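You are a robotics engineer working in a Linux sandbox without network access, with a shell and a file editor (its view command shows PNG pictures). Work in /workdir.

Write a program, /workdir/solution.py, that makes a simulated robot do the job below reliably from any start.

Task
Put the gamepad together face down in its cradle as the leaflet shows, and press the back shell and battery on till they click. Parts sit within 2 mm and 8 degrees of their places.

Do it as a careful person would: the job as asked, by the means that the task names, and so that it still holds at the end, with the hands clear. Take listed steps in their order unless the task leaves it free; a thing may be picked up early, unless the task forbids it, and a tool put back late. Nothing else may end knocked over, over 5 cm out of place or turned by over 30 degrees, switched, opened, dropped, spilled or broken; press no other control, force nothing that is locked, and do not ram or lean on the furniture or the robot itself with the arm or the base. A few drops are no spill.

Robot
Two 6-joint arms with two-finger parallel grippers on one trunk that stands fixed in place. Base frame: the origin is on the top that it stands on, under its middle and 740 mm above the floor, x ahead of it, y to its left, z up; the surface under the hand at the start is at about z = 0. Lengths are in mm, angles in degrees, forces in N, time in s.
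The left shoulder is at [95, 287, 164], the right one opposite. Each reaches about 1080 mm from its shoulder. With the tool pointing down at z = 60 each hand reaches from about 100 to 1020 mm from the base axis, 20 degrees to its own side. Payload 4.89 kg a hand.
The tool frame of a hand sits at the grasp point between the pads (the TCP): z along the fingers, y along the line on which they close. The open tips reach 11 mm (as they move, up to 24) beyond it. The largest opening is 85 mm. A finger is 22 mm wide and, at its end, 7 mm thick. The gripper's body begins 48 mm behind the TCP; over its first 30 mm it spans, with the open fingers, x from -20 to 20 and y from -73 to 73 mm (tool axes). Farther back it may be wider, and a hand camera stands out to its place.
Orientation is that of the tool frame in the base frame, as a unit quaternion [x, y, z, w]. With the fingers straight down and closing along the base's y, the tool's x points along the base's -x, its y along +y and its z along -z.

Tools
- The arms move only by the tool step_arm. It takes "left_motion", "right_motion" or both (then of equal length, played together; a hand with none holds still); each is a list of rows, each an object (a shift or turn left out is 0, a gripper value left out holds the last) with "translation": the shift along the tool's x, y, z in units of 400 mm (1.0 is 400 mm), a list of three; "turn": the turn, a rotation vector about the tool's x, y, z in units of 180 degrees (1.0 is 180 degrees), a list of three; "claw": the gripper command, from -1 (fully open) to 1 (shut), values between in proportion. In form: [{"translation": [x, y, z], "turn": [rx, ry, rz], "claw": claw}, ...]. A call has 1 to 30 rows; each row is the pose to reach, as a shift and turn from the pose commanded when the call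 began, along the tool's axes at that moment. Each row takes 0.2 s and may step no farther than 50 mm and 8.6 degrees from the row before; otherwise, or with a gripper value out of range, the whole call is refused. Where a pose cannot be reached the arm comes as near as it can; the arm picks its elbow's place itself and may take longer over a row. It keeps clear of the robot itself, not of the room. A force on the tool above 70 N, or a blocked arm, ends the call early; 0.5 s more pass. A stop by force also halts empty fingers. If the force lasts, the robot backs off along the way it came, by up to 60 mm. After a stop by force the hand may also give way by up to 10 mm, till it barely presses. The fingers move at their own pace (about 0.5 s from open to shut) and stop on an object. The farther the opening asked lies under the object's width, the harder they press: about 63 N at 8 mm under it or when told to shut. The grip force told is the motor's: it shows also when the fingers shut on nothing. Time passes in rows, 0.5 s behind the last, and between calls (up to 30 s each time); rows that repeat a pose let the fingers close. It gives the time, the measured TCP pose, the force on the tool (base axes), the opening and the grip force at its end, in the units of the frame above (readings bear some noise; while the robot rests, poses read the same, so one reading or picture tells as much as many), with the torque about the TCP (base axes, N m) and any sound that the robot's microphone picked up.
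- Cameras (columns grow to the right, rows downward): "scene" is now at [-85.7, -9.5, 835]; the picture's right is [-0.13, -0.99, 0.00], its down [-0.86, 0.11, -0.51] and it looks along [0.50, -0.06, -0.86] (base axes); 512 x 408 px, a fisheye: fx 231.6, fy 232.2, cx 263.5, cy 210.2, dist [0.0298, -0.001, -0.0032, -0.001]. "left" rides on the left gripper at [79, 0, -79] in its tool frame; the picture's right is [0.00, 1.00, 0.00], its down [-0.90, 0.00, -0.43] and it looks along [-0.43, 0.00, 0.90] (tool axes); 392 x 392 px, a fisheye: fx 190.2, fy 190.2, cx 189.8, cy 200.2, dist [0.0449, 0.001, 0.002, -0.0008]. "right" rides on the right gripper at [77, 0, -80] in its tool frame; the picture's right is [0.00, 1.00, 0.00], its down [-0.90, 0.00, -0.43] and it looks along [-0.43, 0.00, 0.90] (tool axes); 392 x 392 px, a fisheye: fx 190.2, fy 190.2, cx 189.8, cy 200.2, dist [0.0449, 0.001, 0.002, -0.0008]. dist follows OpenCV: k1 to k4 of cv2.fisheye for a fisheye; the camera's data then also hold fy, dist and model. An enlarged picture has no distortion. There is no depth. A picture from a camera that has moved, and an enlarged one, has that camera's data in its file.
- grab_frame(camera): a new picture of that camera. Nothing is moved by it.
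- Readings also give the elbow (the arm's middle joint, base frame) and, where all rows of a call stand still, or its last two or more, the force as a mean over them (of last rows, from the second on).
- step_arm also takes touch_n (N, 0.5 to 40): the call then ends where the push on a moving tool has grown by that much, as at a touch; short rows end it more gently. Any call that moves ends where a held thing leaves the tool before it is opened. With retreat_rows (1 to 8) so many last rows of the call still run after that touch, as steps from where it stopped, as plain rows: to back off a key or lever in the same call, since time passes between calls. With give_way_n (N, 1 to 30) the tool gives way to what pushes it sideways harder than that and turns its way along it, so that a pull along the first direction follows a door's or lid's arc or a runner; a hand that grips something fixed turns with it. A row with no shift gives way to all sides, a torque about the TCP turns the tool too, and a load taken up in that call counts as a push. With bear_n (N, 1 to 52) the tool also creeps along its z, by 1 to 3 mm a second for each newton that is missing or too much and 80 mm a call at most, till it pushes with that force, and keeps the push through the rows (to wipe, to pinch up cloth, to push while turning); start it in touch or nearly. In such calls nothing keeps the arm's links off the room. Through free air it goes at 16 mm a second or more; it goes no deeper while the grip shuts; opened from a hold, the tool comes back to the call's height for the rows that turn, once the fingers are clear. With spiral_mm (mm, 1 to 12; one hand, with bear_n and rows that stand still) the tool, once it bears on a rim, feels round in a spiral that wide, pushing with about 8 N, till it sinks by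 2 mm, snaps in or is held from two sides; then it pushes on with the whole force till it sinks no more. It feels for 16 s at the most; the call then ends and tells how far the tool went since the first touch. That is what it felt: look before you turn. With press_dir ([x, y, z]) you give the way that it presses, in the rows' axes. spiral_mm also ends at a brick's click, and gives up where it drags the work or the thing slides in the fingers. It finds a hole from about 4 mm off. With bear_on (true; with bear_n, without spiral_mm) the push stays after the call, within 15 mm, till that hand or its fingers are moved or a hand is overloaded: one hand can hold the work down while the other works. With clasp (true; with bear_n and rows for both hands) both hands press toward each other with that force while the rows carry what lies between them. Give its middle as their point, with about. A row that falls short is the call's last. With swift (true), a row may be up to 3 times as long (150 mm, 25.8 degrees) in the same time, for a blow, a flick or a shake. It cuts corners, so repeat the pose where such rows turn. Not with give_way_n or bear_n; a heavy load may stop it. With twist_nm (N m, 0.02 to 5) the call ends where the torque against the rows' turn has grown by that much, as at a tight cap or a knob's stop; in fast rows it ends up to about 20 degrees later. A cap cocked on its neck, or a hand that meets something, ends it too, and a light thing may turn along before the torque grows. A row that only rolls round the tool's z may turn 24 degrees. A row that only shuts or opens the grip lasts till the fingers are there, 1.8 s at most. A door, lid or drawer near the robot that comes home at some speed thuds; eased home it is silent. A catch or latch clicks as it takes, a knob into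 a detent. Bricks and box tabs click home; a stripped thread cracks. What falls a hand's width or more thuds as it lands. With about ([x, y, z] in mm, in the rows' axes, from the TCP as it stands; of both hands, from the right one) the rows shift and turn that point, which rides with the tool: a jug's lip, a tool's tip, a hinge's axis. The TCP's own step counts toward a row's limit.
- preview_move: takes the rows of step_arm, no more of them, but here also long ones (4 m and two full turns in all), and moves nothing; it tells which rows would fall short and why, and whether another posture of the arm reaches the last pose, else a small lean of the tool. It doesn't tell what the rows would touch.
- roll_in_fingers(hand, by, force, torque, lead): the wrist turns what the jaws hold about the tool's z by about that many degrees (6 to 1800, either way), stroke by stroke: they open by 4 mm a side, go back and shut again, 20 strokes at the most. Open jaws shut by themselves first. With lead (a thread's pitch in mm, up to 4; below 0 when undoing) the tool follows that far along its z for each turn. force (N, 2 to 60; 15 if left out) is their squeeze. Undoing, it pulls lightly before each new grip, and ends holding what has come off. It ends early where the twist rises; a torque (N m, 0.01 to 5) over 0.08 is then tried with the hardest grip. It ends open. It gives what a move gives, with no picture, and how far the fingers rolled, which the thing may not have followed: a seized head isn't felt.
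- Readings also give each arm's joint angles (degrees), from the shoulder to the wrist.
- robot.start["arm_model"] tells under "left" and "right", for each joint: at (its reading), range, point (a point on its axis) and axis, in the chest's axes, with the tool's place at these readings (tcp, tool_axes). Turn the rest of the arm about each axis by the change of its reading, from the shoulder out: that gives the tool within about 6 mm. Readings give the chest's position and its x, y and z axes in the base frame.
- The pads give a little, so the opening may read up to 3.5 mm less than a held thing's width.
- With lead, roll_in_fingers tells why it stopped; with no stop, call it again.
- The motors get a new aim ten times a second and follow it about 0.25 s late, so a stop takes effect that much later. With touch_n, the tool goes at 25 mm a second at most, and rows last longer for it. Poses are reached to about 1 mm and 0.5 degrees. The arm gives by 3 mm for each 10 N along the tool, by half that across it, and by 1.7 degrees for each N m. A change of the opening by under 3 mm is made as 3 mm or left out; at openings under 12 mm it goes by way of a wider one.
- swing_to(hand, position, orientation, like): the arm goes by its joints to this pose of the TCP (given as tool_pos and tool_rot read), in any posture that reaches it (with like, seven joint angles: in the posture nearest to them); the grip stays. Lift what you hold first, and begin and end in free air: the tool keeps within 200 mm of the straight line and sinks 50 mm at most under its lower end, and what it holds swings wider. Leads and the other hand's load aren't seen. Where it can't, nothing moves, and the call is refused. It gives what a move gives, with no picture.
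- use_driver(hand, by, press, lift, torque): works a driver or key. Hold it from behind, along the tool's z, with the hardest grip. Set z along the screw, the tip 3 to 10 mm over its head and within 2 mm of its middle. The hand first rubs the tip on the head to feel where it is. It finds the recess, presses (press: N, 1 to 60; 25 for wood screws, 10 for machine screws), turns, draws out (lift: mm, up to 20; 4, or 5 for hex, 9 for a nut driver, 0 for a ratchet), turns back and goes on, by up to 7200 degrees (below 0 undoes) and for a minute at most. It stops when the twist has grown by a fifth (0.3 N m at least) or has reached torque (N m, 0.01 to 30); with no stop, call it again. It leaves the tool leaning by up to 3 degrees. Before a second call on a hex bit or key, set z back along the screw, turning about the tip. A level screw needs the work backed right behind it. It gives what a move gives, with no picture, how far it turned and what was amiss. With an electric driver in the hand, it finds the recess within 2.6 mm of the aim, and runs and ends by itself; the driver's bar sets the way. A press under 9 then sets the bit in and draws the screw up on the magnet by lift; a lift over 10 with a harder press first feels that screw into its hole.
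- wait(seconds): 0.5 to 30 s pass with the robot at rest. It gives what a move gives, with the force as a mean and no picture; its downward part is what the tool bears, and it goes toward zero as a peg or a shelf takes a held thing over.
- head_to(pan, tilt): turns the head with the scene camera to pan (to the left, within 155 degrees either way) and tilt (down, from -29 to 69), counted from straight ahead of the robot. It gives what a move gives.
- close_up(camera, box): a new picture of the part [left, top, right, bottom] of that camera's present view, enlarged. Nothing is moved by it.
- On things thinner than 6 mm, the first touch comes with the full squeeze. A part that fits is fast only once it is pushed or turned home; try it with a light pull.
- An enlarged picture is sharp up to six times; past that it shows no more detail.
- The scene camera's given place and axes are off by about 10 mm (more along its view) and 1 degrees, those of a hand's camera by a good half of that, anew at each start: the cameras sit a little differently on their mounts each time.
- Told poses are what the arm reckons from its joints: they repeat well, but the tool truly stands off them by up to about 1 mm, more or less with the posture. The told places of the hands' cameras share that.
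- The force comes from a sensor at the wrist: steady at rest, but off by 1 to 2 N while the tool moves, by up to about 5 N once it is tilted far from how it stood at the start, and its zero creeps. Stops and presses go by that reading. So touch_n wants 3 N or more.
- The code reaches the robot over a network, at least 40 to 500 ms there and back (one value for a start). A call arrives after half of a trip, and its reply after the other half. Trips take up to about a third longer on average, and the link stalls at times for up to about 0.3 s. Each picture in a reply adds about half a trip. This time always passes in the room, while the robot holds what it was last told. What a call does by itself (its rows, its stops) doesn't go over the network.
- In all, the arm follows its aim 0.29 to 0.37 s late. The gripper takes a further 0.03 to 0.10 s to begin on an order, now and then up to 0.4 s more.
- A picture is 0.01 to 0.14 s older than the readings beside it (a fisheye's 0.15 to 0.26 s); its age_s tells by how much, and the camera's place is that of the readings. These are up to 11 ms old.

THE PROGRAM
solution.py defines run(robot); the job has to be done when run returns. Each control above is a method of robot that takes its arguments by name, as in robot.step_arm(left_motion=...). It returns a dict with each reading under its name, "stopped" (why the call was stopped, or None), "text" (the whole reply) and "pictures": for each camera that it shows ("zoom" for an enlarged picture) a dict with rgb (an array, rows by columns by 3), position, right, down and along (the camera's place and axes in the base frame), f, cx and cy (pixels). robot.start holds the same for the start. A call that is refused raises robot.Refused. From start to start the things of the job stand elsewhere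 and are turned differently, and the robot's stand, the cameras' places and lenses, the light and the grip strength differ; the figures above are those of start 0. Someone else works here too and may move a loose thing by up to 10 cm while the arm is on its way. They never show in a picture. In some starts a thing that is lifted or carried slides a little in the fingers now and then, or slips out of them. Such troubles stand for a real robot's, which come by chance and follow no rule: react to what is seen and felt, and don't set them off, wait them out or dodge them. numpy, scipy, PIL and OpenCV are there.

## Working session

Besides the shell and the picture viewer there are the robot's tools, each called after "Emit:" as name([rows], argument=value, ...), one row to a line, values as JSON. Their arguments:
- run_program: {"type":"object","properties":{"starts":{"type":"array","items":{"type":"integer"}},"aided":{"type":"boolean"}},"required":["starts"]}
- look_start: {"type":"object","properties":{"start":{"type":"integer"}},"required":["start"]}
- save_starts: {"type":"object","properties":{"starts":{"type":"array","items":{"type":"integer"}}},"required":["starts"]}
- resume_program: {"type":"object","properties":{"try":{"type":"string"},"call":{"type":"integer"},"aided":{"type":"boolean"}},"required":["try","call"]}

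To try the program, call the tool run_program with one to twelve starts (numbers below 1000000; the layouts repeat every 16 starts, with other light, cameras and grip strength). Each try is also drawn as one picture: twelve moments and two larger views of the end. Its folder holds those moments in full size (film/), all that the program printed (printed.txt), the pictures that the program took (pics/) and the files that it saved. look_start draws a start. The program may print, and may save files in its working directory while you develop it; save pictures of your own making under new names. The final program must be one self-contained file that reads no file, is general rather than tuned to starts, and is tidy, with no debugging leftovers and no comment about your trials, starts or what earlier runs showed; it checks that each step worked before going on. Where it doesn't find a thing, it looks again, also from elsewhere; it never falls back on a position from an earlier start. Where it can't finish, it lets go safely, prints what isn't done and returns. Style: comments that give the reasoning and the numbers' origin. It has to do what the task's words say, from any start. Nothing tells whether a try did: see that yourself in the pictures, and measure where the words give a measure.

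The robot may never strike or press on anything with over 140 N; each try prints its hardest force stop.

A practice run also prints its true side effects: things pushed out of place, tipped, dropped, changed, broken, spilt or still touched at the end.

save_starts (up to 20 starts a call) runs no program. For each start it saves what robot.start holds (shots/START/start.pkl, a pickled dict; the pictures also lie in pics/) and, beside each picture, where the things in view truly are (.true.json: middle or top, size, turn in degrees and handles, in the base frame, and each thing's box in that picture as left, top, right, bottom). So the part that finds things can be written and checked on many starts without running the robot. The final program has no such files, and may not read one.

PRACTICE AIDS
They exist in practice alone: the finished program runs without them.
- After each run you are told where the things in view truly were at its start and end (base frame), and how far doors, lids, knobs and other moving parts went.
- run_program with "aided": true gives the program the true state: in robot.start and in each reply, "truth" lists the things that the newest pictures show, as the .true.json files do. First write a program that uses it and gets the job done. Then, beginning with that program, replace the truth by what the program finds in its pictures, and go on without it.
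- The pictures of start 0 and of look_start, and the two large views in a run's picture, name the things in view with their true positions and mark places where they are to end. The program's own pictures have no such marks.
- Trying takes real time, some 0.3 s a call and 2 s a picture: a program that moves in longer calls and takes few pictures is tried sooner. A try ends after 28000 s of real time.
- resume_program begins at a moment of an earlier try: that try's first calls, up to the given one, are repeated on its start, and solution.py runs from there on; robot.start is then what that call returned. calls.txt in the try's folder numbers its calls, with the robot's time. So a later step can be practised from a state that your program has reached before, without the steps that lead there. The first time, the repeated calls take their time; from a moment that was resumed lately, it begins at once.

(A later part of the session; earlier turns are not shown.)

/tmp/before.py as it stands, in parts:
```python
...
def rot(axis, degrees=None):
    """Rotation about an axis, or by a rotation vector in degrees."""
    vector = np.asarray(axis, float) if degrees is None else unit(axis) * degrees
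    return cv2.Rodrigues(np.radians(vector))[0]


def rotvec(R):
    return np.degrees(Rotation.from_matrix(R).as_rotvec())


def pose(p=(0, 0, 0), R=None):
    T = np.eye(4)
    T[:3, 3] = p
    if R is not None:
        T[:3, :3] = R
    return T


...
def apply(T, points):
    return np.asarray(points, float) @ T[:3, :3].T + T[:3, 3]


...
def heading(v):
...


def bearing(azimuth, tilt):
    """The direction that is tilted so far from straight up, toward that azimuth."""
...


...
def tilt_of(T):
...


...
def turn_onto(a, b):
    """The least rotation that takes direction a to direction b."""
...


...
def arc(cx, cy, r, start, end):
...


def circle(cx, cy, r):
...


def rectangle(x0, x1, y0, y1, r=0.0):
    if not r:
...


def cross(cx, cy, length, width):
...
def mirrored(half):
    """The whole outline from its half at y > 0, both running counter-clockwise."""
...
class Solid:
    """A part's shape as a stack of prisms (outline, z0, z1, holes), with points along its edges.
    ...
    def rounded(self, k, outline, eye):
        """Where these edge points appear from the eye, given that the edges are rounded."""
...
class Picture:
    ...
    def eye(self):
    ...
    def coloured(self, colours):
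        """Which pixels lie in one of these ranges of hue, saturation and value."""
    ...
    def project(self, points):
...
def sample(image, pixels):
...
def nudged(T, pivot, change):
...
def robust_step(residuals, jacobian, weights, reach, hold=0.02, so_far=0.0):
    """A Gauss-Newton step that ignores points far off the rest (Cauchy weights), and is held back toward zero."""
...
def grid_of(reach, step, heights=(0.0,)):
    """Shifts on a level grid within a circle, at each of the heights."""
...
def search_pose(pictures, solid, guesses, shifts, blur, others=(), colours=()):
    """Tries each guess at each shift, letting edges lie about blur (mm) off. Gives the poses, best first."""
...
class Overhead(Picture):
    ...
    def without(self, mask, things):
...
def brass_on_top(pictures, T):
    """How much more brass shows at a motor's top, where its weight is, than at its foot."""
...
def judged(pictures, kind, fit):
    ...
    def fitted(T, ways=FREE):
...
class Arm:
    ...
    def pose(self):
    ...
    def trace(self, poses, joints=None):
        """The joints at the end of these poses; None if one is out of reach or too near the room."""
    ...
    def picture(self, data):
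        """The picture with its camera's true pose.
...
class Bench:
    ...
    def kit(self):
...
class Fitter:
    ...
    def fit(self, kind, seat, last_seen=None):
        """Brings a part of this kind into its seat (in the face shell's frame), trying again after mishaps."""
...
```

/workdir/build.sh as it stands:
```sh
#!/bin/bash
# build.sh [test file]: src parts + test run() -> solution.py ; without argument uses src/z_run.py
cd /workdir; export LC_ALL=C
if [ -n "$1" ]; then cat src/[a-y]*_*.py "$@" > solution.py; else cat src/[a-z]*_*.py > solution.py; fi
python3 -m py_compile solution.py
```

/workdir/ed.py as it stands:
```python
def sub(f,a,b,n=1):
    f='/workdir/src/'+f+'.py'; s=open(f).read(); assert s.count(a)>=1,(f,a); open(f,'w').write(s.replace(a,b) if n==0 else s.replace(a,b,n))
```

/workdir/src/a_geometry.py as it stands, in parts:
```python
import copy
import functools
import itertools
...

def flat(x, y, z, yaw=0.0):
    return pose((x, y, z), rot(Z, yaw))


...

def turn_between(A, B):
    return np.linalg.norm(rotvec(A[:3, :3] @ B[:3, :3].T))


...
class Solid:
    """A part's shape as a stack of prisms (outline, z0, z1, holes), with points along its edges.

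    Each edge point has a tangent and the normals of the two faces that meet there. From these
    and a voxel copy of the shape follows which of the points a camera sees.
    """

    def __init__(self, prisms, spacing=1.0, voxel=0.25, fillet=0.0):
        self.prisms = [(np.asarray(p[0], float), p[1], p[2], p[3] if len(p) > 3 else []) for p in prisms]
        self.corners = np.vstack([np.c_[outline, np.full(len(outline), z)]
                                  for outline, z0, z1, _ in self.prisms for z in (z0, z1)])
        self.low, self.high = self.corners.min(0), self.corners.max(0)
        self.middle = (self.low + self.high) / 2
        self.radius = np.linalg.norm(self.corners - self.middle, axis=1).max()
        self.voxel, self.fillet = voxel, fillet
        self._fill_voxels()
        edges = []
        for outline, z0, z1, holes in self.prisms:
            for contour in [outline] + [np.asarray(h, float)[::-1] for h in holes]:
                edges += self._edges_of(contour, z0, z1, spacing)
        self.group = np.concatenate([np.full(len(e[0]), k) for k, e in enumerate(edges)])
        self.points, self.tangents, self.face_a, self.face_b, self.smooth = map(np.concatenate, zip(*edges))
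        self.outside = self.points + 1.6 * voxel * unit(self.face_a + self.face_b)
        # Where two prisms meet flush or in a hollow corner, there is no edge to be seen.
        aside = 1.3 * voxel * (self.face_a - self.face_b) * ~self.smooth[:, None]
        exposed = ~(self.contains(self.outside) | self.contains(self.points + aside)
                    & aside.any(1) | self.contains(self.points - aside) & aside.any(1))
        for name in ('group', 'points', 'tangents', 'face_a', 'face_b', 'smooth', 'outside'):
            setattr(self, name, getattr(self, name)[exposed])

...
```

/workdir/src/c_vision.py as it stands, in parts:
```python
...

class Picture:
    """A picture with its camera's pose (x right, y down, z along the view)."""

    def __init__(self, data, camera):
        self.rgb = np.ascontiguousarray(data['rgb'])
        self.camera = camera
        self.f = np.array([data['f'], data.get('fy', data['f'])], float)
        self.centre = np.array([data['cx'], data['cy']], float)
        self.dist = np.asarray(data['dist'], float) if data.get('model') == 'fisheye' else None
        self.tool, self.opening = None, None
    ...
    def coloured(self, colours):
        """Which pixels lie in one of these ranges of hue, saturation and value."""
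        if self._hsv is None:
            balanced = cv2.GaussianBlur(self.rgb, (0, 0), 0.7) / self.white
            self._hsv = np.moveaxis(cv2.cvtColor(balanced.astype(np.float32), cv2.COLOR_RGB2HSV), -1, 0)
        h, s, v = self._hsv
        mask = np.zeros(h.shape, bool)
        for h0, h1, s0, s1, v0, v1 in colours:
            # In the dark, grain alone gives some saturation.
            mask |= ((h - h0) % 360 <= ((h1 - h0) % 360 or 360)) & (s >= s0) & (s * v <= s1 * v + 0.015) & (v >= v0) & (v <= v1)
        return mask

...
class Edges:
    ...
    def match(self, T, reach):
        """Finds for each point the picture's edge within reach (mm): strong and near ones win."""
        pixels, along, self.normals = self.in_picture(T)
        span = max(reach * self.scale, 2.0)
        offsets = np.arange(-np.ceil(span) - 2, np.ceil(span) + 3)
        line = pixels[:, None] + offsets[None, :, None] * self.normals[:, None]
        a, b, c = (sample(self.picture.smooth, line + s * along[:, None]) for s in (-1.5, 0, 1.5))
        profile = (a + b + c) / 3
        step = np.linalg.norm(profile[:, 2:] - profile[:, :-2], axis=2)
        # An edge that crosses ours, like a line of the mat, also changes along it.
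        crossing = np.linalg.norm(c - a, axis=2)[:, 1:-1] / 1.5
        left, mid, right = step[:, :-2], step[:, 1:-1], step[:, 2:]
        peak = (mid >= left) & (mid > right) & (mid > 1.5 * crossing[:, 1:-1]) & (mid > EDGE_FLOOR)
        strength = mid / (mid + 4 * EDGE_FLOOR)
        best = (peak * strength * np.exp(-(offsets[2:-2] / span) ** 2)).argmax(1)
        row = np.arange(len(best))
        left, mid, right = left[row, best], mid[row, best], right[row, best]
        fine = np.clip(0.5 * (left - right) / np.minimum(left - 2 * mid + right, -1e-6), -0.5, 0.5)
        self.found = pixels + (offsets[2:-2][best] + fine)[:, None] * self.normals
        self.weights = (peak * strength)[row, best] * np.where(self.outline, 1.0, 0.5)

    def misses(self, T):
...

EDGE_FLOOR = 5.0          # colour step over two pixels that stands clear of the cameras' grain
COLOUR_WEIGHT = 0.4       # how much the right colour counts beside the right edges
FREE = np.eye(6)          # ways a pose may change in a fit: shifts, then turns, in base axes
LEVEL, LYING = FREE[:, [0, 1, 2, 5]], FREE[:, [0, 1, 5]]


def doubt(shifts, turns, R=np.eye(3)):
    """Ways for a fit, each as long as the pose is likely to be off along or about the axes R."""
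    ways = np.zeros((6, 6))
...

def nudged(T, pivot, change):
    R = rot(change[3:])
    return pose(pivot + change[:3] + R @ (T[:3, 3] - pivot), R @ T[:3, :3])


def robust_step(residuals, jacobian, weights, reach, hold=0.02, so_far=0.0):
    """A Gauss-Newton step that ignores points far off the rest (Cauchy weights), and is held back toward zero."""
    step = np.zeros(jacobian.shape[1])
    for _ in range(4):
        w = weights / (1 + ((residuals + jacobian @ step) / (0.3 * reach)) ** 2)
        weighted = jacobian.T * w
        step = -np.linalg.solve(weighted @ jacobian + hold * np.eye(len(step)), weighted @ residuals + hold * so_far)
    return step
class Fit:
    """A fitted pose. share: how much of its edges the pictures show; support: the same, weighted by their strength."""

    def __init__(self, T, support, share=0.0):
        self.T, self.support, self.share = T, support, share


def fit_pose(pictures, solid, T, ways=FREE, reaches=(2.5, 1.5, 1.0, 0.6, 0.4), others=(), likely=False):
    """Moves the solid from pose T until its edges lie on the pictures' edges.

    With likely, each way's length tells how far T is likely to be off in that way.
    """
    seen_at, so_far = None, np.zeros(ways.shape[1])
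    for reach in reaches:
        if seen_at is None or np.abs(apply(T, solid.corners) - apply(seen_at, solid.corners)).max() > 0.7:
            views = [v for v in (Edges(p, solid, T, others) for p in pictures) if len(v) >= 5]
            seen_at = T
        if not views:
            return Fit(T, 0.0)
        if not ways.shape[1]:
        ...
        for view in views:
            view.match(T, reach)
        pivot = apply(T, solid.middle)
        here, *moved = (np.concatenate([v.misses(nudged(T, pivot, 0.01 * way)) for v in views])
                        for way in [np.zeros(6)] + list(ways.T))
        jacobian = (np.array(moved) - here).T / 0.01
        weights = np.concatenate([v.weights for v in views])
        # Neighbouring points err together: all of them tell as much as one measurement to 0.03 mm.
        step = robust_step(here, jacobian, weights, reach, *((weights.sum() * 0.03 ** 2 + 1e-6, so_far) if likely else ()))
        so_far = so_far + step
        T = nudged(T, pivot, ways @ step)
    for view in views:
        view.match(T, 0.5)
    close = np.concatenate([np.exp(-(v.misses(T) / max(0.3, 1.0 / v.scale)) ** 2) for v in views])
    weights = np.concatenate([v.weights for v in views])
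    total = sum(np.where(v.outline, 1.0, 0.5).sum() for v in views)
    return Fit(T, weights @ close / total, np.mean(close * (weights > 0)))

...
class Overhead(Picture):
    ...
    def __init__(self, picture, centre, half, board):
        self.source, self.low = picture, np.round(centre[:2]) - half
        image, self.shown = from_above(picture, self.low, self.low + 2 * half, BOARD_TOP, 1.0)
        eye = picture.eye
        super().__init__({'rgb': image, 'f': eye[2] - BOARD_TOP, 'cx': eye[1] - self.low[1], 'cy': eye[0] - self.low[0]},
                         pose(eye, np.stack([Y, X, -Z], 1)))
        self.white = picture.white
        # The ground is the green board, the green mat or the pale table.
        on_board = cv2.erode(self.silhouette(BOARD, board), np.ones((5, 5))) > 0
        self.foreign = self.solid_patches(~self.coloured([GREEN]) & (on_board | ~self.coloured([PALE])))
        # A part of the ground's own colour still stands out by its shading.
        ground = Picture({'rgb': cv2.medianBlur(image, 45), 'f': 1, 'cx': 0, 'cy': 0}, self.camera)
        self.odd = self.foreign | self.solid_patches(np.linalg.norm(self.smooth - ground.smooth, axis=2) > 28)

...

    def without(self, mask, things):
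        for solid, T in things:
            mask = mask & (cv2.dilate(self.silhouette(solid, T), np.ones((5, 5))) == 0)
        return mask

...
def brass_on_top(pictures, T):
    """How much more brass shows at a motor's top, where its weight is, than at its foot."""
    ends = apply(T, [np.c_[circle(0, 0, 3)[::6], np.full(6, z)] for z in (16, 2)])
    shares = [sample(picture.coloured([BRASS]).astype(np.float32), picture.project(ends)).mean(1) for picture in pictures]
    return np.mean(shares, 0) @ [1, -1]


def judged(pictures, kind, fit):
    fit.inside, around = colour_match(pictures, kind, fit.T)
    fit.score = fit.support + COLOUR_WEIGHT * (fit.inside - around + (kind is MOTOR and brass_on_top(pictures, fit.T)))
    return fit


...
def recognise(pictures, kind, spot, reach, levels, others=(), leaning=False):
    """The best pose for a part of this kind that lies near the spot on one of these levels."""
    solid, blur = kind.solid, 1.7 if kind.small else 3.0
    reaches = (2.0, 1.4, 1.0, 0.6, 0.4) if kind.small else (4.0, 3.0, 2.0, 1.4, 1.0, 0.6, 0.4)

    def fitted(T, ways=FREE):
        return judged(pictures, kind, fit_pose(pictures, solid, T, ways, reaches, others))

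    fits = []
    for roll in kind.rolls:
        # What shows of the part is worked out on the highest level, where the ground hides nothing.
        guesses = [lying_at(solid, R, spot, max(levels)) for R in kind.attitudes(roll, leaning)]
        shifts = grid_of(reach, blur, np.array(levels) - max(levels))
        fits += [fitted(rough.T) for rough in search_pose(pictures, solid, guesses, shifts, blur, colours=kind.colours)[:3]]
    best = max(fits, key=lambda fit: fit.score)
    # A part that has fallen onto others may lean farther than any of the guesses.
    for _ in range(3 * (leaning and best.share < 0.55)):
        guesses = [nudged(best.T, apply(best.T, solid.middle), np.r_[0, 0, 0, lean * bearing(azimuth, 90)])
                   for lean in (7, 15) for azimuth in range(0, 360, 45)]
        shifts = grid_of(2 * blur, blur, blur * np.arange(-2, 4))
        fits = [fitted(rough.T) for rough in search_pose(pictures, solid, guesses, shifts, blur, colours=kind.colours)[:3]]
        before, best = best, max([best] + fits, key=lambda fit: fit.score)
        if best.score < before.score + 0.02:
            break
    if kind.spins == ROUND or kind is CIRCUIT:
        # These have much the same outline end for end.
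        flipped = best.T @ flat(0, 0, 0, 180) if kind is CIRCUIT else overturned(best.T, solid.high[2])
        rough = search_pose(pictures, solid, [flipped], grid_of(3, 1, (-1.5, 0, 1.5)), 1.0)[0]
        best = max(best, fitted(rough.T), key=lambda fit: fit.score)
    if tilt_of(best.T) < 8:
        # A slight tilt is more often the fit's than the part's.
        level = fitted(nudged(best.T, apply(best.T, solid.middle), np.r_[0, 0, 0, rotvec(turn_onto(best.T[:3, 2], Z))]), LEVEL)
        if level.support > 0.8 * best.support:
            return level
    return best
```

```bash
cd /workdir && cp -r src src_pre && cat > src/b_parts.py <<'E'


# ---------------------------------------------------------------------------
# The hand's shape
# ---------------------------------------------------------------------------

def tip_depth(opening):
    """How far the finger tips reach beyond the TCP.

    They swing on links 57 mm long, from the robot's 11 mm when open to its 24 mm when shut.
    """
    return np.sqrt(57.15 ** 2 - (opening / 2 - 5.3) ** 2) - 32.3


def finger_boxes(opening):
    """Boxes (low and high corner in tool axes) round the two pads, their backings, links and knuckles.

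    The pads' 22 by 7 mm and the knuckles' span are the robot's data; the rest is sized from pictures of the hand.
    """
    tip, half = tip_depth(opening), opening / 2
    boxes = []
    for low, high in (((-11, half, tip - 38), (11, half + 7.5, tip)),
                      ((-7.5, half + 7.5, tip - 38), (7.5, half + 14.5, tip - 6)),
                      ((-19, min(half + 2, 12), -60), (19, half + 35, tip - 36)),
                      ((-20, 0, -90), (20, 64.5 + opening / 10, -46))):
        boxes += [(np.array(low), np.array(high)),
                  (np.array([low[0], -high[1], low[2]]), np.array([high[0], -low[1], high[2]]))]
    return boxes


# The gripper's body, the box on its back and the camera's housing.
BODY_BOXES = [(np.array(low), np.array(high)) for low, high in (
    ((-42, -45, -200), (42, 45, -76)), ((-64, -24, -128), (-40, 24, -76)), ((68, -20, -118), (107, 20, -76)))]


# ---------------------------------------------------------------------------
# The kit. Its sizes are measured, to a few tenths of a millimetre, from enlarged pictures of the parts.
# Each part's frame is as it lies in the cradle: x toward the shoulder keys, y to the left, z = 0 under it.
# ---------------------------------------------------------------------------

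ROUND_OF_FOUR = np.array([(12.5, 0), (-12.5, 0), (0, 12.5), (0, -12.5)])    # the coloured buttons, and a pad's domes
PAD_THICKNESS = 2.9    # of a contact pad without its domes
BOARD_TOP = 10.0       # the kit board's thickness
CRADLE_FLOOR = 8.0     # over the kit board, as is
CRADLE_LEDGE = 13.0    # the ledge on which the face shell lies


def shell_outline(grow=0.0):
    return mirrored(np.vstack([arc(25, 62, 14 + grow, 0, 90), arc(-3, 62, 14 + grow, 90, 110),
                               arc(-15, 52, 24 + grow, 78, 248), arc(-26.9, 20.6, 9.9 - grow, 68, 0)]))


def face_shell():
    holes = [circle(6 + dx, 48 + dy, 6) for dx, dy in ROUND_OF_FOUR]
    home = [circle(18, 0, 6), rectangle(-5.6, -0.4, 3.7, 14.3), rectangle(-5.6, -0.4, -14.3, -3.7)]
    plus = [cross(6, -48, 24.6, 8.6)]
    wall = np.vstack([[[39, 54.5]], shell_outline(), [[39, -54.5], [37, -54.5]], shell_outline(-2)[::-1], [[37, 54.5]]])
    # The floor, the wall with its gaps for the shoulder keys, the bosses round the holes, and two hooks.
    prisms = [(shell_outline(), 0, 2.5, holes + home + plus),
              (wall, 2.5, 10.2), (rectangle(37, 39, -25, 25), 2.5, 10.2),
              (circle(6, 48, 21), 2.5, 5.4, holes), (rectangle(-12, 28, -19, 19), 2.5, 5.4, home),
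              (circle(6, -48, 17), 2.5, 5.4, plus),
              (rectangle(35.2, 36.7, -5, 5), 2.5, 14), (rectangle(-14.7, -13.2, -5, 5), 2.5, 14)]
    # On each side: a motor's ring, the circuit board's post and pin, a key's rib, a hook, and a pad's four pins.
    for s in (1, -1):
        prisms += [(circle(-26.3, 52.8 * s, 9.2), 2.5, 8, [circle(-26.3, 52.8 * s, 8)]),
                   (circle(18, 15 * s, 3.5), 5, 15), (circle(18, 15 * s, 1.7), 15, 20),
                   (rectangle(29, 30.6, 40 * s - 10, 40 * s + 10), 2.5, 8),
                   (rectangle(7, 17, 73 * s - 0.75, 73 * s + 0.75), 2.5, 14)]
        prisms += [(circle(6 + dx, 48 * s + dy, 1.6), 2.5, 14.5) for dx in (14.2, -14.2) for dy in (14.2, -14.2)]
    return Solid(prisms, 1.5, 0.4)


def cradle():
    pocket = shell_outline(0.5)
    pocket = pocket[pocket[:, 1] > 28]
    cheek = np.vstack([[[39.5, 58], [48, 58]], arc(40, 78, 8, 0, 90), arc(-40, 78, 8, 90, 180), [[-48, 28]],
                       pocket[::-1]])
    return Solid([(rectangle(-51.8, 51.8, -89.8, 89.8), 0, 7.6),
                  (rectangle(-48, 48, -86, 86, 8), 7.6, CRADLE_LEDGE, [shell_outline(-4)]),
                  (cheek, CRADLE_LEDGE, 19), ((cheek * [1, -1])[::-1], CRADLE_LEDGE, 19)], 1.5, 0.5)


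def back_shell():
    battery_well = (rectangle(-7, 31, -31, 31, 1.5), 14, 18, [rectangle(-4.5, 28.5, -28.5, 28.5)])
    return Solid([(shell_outline(), 0, 14), battery_well], 1.5, 0.4)


def circuit_board():
    chips = [(rectangle(-2.5, 10.5, -45, -27), 1.6, 4), (rectangle(-13.5, -2.5, -5.5, 5.5), 1.6, 2.8)]
    plugs = [(rectangle(-17.5, -12.5, y - 4.5, y + 4.5), 1.6, 5) for y in (50, -50)]
    holes = [circle(10, y, 2.25) for y in (15, -15)]
    return Solid([(rectangle(-20, 20, -66, 66, 6), 0, 1.6, holes)] + chips + plugs, 1.0, 0.3)


def contact_pad():
    quarter = np.vstack([arc(0, 0, 21, -37, 37), arc(14.2, 14.2, 2.75, -30, -240)])
    outline = np.vstack([quarter @ rot(Z, 90 * k)[:2, :2].T for k in range(4)])
    # Of the four domes, only the black pills on top have clear edges.
    return Solid([(outline, 0, PAD_THICKNESS)] + [(circle(x, y, 2.7), 4.2, 4.7) for x, y in ROUND_OF_FOUR], 0.8, 0.25)


def battery():
    return Solid([(rectangle(-16, 16, -28, 28, 2), 0, 14)], 1.0, 0.4, fillet=2.2)


def button():
    return Solid([(circle(0, 0, 4.7), 0, 0.9), (circle(0, 0, 5.8), 0.9, 8), (circle(0, 0, 7.03), 8, 13)], 0.8)


def motor():
    return Solid([(circle(0, 0, 6.4), 0, 1), (circle(0, 0, 7.53), 1, 13), (circle(0, 0, 6.02), 13, 18)], 0.8)


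def cross_key():
    return Solid([(cross(0, 0, 22.6, 6.6), 0, 0.6), (cross(0, 0, 24, 7.9), 0.6, 8), (circle(0, 0, 14.5), 8, 11.5),
                  (circle(0, 0, 2.5), 12.6, 12.9)], 0.8)


def menu_strip():
    return Solid([(rectangle(-2, 2, 4.1, 13.9), 0, 7.9), (rectangle(-2, 2, -13.9, -4.1), 0, 7.9),
                  (rectangle(-6, 6, -15.95, 15.95), 7.9, 12)], 0.8, fillet=0.5)


def shoulder_key():
    flange, key = rectangle(-5.75, -0.65, -17.9, 17.9), rectangle(-0.65, 5.75, -14, 14)
    return Solid([(flange, 0, 9.9), (key, 0, 9.9)], 0.8, fillet=0.8)


class Pinch:
    """Two opposite faces to grip: the frame's y runs between them, and they span x and z in that frame.

    offsets: how far beside the pads' middle they may be held.
    cost: ranks them behind the part's widest and flattest faces, which hold it best.
    stub: whether they are so low that the finger tips have to stand on the part beside them.
    """

    def __init__(self, width, x, z, frame=np.eye(4), offsets=(0, -2.5, 2.5, -5, 5, -7.5, 7.5), cost=0.0, stub=False):
        self.width, self.frame, self.offsets, self.cost, self.stub = width, frame, offsets, cost, stub
        self.patch = np.array([[a, 0, b] for a in np.linspace(*x, 9) for b in np.linspace(*z, 9)])


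class Kind:
    """What a part looks like, how it can lie, how it can be gripped and how it goes in.

    colours: ranges of hue, saturation and value (against the table's white).
    spins: in how many turns about its z it is the same.
    rolls: the turns about its y in which it rests.
    depths: how far the finger tips may reach past the top of the faces that they grip.
    entry: how far over its seat it first meets its hole, pins or walls.
    drop: how far over its seat it may be let go, with those already guiding it.
    squeeze: how far under its width the fingers are told to close: the robot gives 20 N at 1 mm and 63 N at 8.
    top: the point at which it is pressed; proud: how far over its seat it may rest until it has clicked.
    stand: the height of the bars or the post on which it is laid out.
    berth: how much more room the fingers keep while they hold it.
    """

    def __init__(self, name, solid, colours, spins, rolls, pinches, depths, entry, drop, squeeze=3.0,
                 top=None, proud=0.0, stand=0.0, berth=0.0):
        self.name, self.solid, self.colours, self.spins, self.rolls = name, solid, colours, spins, rolls
        self.pinches, self.depths, self.entry, self.drop, self.squeeze = pinches, depths, entry, drop, squeeze
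        self.top, self.proud = (0, 0, solid.high[2]) if top is None else top, proud
        self.stand, self.berth, self.small = stand, berth, solid.radius < 25
        self.symmetries = [flat(0, 0, 0, 360 * k / spins) for k in range(spins)]

    def attitudes(self, roll, leaning=False):
        """Rotations in which it may lie with that roll: on a flat top, or leaning on something.

        The steps between them move its rim by no more than a fit can draw in.
        """
        yaws = np.arange(0, 360 if roll % 180 else 360 / self.spins, 12 if self.small else 5)
        leans = [rot(bearing(azimuth, 90), 20 if self.small else 9) for azimuth in range(0, 360, 60)]
        return [lean @ rot(Z, yaw) @ rot(Y, roll) for lean in (leans if leaning else [np.eye(3)]) for yaw in yaws]

    def nearest(self, T, like):
        """Of the poses that look the same as T, the one that is turned most like the given one."""
        if self.spins == ROUND:
            return pose(T[:3, 3], turn_onto(like[:3, 2], T[:3, 2]) @ like[:3, :3])
        return max((T @ S for S in self.symmetries), key=lambda U: np.trace(U[:3, :3].T @ like[:3, :3]))

    def plain(self, T):
        """The pose without what a fit cannot tell of a round part: its spin, and a tilt under 5 degrees."""
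        if self.spins != ROUND:
            return T
        return pose(T[:3, 3], rot(Z, heading(T[:3, 2])) @ rot(Y, tilt_of(T)) if tilt_of(T) > 5 else None)


ROUND = 24    # a round part's spins: grips on it are tried every 15 degrees
ACROSS = flat(0, 0, 0, 90)

# The colours are those that the leaflet shows, widened for shade and glare and to half way to their neighbours.
PALE, GREEN, BRASS = (0, 360, 0, 0.2, 0.55, 9), (105, 165, 0.1, 1, 0.05, 9), (30, 62, 0.45, 1, 0.12, 9)
GREYS = [(0, 360, 0, 0.11, 0, 0.75), (180, 340, 0, 0.3, 0, 0.85)]    # bluish against the warm white, and never green
BUTTON_COLOURS = {'green': (112, 136, 0.5, 1, 0.15, 9), 'white': PALE, 'orange': (12, 35, 0.45, 1, 0.2, 9),
                  'blue': (205, 240, 0.4, 1, 0.12, 9), 'pink': (300, 355, 0.12, 0.65, 0.2, 9)}

BOARD = Solid([(rectangle(-130, 130, -300, 300), 0, BOARD_TOP)], 10.0, 2.0)
# The grey bars, posts and frame that are fixed on the kit board for parts to lie on.
STANDS = Solid([(rectangle(55, 95, y - half, y + half), BOARD_TOP, 16) for y, half in ((137, 3), (205, 7), (273, 3))]
               + [(rectangle(-44, 4, y - 3, y + 3), BOARD_TOP, 20) for y in (-242, -158)]
               + [(circle(-92, y, 12), BOARD_TOP, 19) for y in (-200, -135)]
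               + [(rectangle(-18, -2, 180, 220), BOARD_TOP, 15)], 5.0, 1.0)
CRADLE = cradle()
BUTTON = button()
BUTTONS = {colour: Kind(colour + ' button', BUTTON, [ranges], ROUND, (0, 80, 180),
                        [Pinch(14, (0, 0), (8, 13)), Pinch(11.6, (0, 0), (0.9, 7.5), cost=3.0)],
                        depths=(3, 4, 5.5, 7), entry=8.0, drop=8.0)
           for colour, ranges in BUTTON_COLOURS.items()}
STRIP = Kind('menu strip', menu_strip(), GREYS, 2, (0, 62, 180),
             [Pinch(32, (-5.5, 5.5), (8.2, 11.8)), Pinch(12, (-10, 10), (8.2, 11.8), ACROSS, (0,), 2.0),
              Pinch(27.8, (-1.5, 1.5), (0.5, 7.5), cost=3.0)],
             depths=(3, 4, 6, 9), entry=7.9, drop=6.5)
CROSS = Kind('cross key', cross_key(), GREYS, 4, (0, 70, 174),
             [Pinch(29, (0, 0), (8, 11.5), flat(0, 0, 0, turn), (0, -3, 3, -6, 6), abs(turn) / 60)
              for turn in range(-30, 46, 15)]
             + [Pinch(24, (-3.5, 3.5), (0.6, 7.5), cost=3.0)],
             depths=(3, 4, 6), entry=8.0, drop=6.5)
MOTOR = Kind('motor', motor(), [BRASS, (0, 360, 0, 0.2, 0, 9)], ROUND, (0, 90, 180),
             [Pinch(15, (0, 0), (1, 13))], depths=(3.5, 5, 7, 9), entry=5.5, drop=3.0)
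KEY = Kind('shoulder key', shoulder_key(), [(348, 12, 0.35, 1, 0.12, 9)], 1, (0, 90, 270),
           [Pinch(36, (-5.3, -1.1), (0.4, 9.6)), Pinch(11.5, (-10, 10), (0.4, 9.6), ACROSS, (0,), 1.0),
            Pinch(10, (-5, 5), (-10, 10), pose((0, 0, 5), rot(X, 90)), (0,), 3.0),
            Pinch(28, (-0.2, 5.3), (0.4, 9.6), cost=1.0)],
           depths=(3, 4, 6), entry=7.7, drop=4.0)
# A squeezed rubber pad jumps when a finger knocks against something, hence its berth.
PAD = Kind('contact pad', contact_pad(), [(0, 360, 0, 0.2, 0.3, 9)], 4, (0,),
           [Pinch(42, (0, 0), (0, PAD_THICKNESS), flat(0, 0, 0, turn), (0, -3, 3, -6, 6, -8.5, 8.5), abs(turn) / 30)
            for turn in range(-20, 21, 10)],
           depths=(2.5, 3.3, 4), entry=4.1, drop=7.2, squeeze=3.5, stand=9.0, berth=1.5)
# The tips' round edges ride over a board that lies flat, so it is then taken by a plug or its chip.
CIRCUIT = Kind('circuit board', circuit_board(), [(255, 295, 0.35, 1, 0.15, 9)], 1, (0,),
               [Pinch(40, (-3, 3), (0, 1.6), flat(0, y, 0, 90), (0,), abs(y) / 30) for y in (0, -18, 18)]
               + [Pinch(5, (-4.5, 4.5), (1.6, 5), flat(-15, y, 0, 90), (0, -7.5, 7.5), 3.0, stub=True)
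                  for y in (50, -50)]
               + [Pinch(13, (-9, 9), (1.6, 4), flat(4, -36, 0, 90), (-3.5, 3.5), 4.0, stub=True)],
               depths=(2.5, 3.5, 4.5), entry=5.0, drop=2.5, top=(6, 0, 1.6), stand=10.0)
# The shells are taken by the waist, where the cradle leaves room for the fingers.
FACE = Kind('face shell', face_shell(), [PALE], 1, (0,), [Pinch(56, (-3, 3), (0, 10), flat(11, 0, 0, 90), (0,))],
            depths=(5.5, 7), entry=6.0, drop=1.0, squeeze=5.0, top=(0, 0, 5.4), stand=6.0)
BACK = Kind('back shell', back_shell(), [PALE], 1, (0,), [Pinch(56, (-3, 3), (0, 14), flat(11, 0, 0, 90), (0,))],
            depths=(7, 10), entry=6.0, drop=4.0, squeeze=5.0, top=(12, 0, 14), proud=2.0)
BATTERY = Kind('battery', battery(), GREYS, 2, (0, 90),
               [Pinch(32, (-5, 5), (1, 13), ACROSS, (0, -7, 7)), Pinch(56, (-5, 5), (1, 13), offsets=(0,), cost=2.0)],
               depths=(5, 7), entry=4.5, drop=2.5, squeeze=5.0, proud=2.0)
E
cat > e.py <<'E'
from ed import sub
# a_geometry
sub('a_geometry','import copy\n','''"""Puts the gamepad together face down in its cradle, in the order of its leaflet.

The parts leave only tenths of a millimetre in their holes, which is less than the cameras and the
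arm are off. So the right hand's camera is first calibrated on the cradle, and each part is then

1. found in a survey of the bench, and made sure of by fitting its shape to close views from three sides,
2. gripped so that the fingers have room both where it lies and at its seat; one that has toppled is
   first set upright,
3. measured in the fingers together with the shell under it, which takes the arm's error out,
4. lowered by touch, and tried a little aside where it meets a rim,
5. looked at in its seat. The back shell and the battery are pressed till they are heard to click.

A part that has been moved, or has slid or slipped in the fingers, is sought and taken again.
"""

import copy
''')
sub('a_geometry','''def flat(x, y, z, yaw=0.0):
''','''def nudged(T, pivot, change):
    """The pose shifted by change[:3], and turned about the pivot by the rotation vector change[3:]."""
    R = rot(change[3:])
    return pose(pivot + change[:3] + R @ (T[:3, 3] - pivot), R @ T[:3, :3])


def turned(T, pivot, turn):
    return nudged(T, pivot, np.r_[0, 0, 0, turn])


def flat(x, y, z, yaw=0.0):
''')
sub('a_geometry','''def turn_between(A, B):''','''def level_distance(a, b):
    return np.linalg.norm(a[:2] - b[:2])


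def turn_between(A, B):''')
sub('a_geometry','''    and a voxel copy of the shape follows which of the points a camera sees.
''','''    and a voxel copy of the shape follows which of the points a camera sees.
    spacing: of the edge points; fillet: the radius to which its edges are rounded.
''')
sub('a_geometry',"        self.group = np.concatenate([np.full(len(e[0]), k) for k, e in enumerate(edges)])\n","")
sub('a_geometry',"for name in ('group', 'points',","for name in ('points',")
# c_vision
sub('c_vision','''def nudged(T, pivot, change):
    R = rot(change[3:])
    return pose(pivot + change[:3] + R @ (T[:3, 3] - pivot), R @ T[:3, :3])


''','')
sub('c_vision','''EDGE_FLOOR = 5.0          # colour step over two pixels that stands clear of the cameras' grain
COLOUR_WEIGHT = 0.4       # how much the right colour counts beside the right edges
FREE = np.eye(6)          # ways a pose may change in a fit: shifts, then turns, in base axes
LEVEL, LYING = FREE[:, [0, 1, 2, 5]], FREE[:, [0, 1, 5]]


''','')
sub('c_vision','''class Picture:
''','''EDGE_FLOOR = 5.0          # colour step over two pixels that stands clear of the cameras' grain
COLOUR_WEIGHT = 0.4       # the right colour counts about as much as a part's edges, whose support is near 0.4
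FREE = np.eye(6)          # ways a pose may change in a fit: shifts, then turns, in base axes
LEVEL, LYING = FREE[:, [0, 1, 2, 5]], FREE[:, [0, 1, 5]]


class Picture:
''')
sub('c_vision','''            # In the dark, grain alone gives some saturation.
            mask |= ((h - h0) % 360 <= ((h1 - h0) % 360 or 360)) & (s >= s0) & (s * v <= s1 * v + 0.015) & (v >= v0) & (v <= v1)
''','''            hue = (h - h0) % 360 <= ((h1 - h0) % 360 or 360)
            # In the dark, grain of some three grey levels alone gives some saturation.
            mask |= hue & (s >= s0) & (s * v <= s1 * v + 0.015) & (v >= v0) & (v <= v1)
''')
sub('c_vision','''        self.weights = (peak * strength)[row, best] * np.where(self.outline, 1.0, 0.5)
''','''        # Edges within the part are fainter than its outline, and glare shifts them.
        self.weights = (peak * strength)[row, best] * np.where(self.outline, 1.0, 0.5)
''')
sub('c_vision','''        step = robust_step(here, jacobian, weights, reach, *((weights.sum() * 0.03 ** 2 + 1e-6, so_far) if likely else ()))
''','''        held_back = (weights.sum() * 0.03 ** 2 + 1e-6, so_far) if likely else ()
        step = robust_step(here, jacobian, weights, reach, *held_back)
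''')
sub('c_vision','''    With likely, each way's length tells how far T is likely to be off in that way.
''','''    Edges are sought within each of the reaches in turn; the others are solids that may hide some.
    With likely, each way's length tells how far T is likely to be off in that way.
''')
sub('c_vision','''        super().__init__({'rgb': image, 'f': eye[2] - BOARD_TOP, 'cx': eye[1] - self.low[1], 'cy': eye[0] - self.low[0]},
                         pose(eye, np.stack([Y, X, -Z], 1)))
''','''        data = {'rgb': image, 'f': eye[2] - BOARD_TOP, 'cx': eye[1] - self.low[1], 'cy': eye[0] - self.low[0]}
        super().__init__(data, pose(eye, np.stack([Y, X, -Z], 1)))
''')
sub('c_vision','''        # A part of the ground's own colour still stands out by its shading.
''','''        # A part of the ground's own colour still stands out by its shading from the median over 45 mm,
        # which is more than a small part's length.
''')
sub('c_vision','''    def without(self, mask, things):
''','''    def without(self, mask, things):
        """The mask without these things and 2 mm round them."""
''')
sub('c_vision','''    shares = [sample(picture.coloured([BRASS]).astype(np.float32), picture.project(ends)).mean(1) for picture in pictures]
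    return np.mean(shares, 0) @ [1, -1]
''','''    brass = [sample(picture.coloured([BRASS]).astype(np.float32), picture.project(ends)) for picture in pictures]
    return np.mean(brass, (0, 2)) @ [1, -1]
''')
sub('c_vision','''def judged(pictures, kind, fit):
''','''def judged(pictures, kind, fit):
    """The fit with its score, for which the part's colour has to fill its silhouette and end there."""
''')
sub('c_vision','''    fit.score = fit.support + COLOUR_WEIGHT * (fit.inside - around + (kind is MOTOR and brass_on_top(pictures, fit.T)))
''','''    brass = brass_on_top(pictures, fit.T) if kind is MOTOR else 0.0
    fit.score = fit.support + COLOUR_WEIGHT * (fit.inside - around + brass)
''')
sub('c_vision','''    """A fitted pose. share: how much of its edges the pictures show; support: the same, weighted by their strength."""

    def __init__(self, T, support, share=0.0):
        self.T, self.support, self.share = T, support, share
''','''    """A fitted pose.

    share: how much of its edges the pictures show; support: the same, weighted by their strength.
    A part that is there has a share of 0.6 to 0.9 and a support of 0.3 to 0.7; chance gives about half of the least.
    inside: how much of its silhouette has its colour; score: edges and colour together.
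    """

    def __init__(self, T, support, share=0.0):
        self.T, self.support, self.share = T, support, share
        self.inside, self.score = 0.0, support
''')
sub('c_vision','''    fits = []
    for roll in kind.rolls:''','''    def best_three(guesses, shifts):
        found = search_pose(pictures, solid, guesses, shifts, blur, colours=kind.colours)
        return [fitted(rough.T) for rough in found[:3]]

    fits = []
    for roll in kind.rolls:''')
sub('c_vision','''        shifts = grid_of(reach, blur, np.array(levels) - max(levels))
        fits += [fitted(rough.T) for rough in search_pose(pictures, solid, guesses, shifts, blur, colours=kind.colours)[:3]]
''','''        fits += best_three(guesses, grid_of(reach, blur, np.array(levels) - max(levels)))
''')
sub('c_vision','''        guesses = [nudged(best.T, apply(best.T, solid.middle), np.r_[0, 0, 0, lean * bearing(azimuth, 90)])
                   for lean in (7, 15) for azimuth in range(0, 360, 45)]
        shifts = grid_of(2 * blur, blur, blur * np.arange(-2, 4))
        fits = [fitted(rough.T) for rough in search_pose(pictures, solid, guesses, shifts, blur, colours=kind.colours)[:3]]
''','''        guesses = [turned(best.T, apply(best.T, solid.middle), lean * bearing(azimuth, 90))
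                   for lean in (7, 15) for azimuth in range(0, 360, 45)]
        fits = best_three(guesses, grid_of(2 * blur, blur, blur * np.arange(-2, 4)))
''')
sub('c_vision',"best.share < 0.55)):","best.share < GOOD_SHARE)):")
sub('c_vision',"FREE = np.eye(6) ","GOOD_SHARE = 0.55         # of a part's edges: a fit that shows fewer may well be wrong\nFREE = np.eye(6) ")
sub('c_vision',"level = fitted(nudged(best.T, apply(best.T, solid.middle), np.r_[0, 0, 0, rotvec(turn_onto(best.T[:3, 2], Z))]), LEVEL)",
 "level = fitted(turned(best.T, apply(best.T, solid.middle), rotvec(turn_onto(best.T[:3, 2], Z))), LEVEL)")
E
python3 e.py; ./build.sh; grep -n "\.group" src/*.py | cut -c1-120
```

```text
src/d_arm.py:251:        return found and int(found.group(1)) - 1
```

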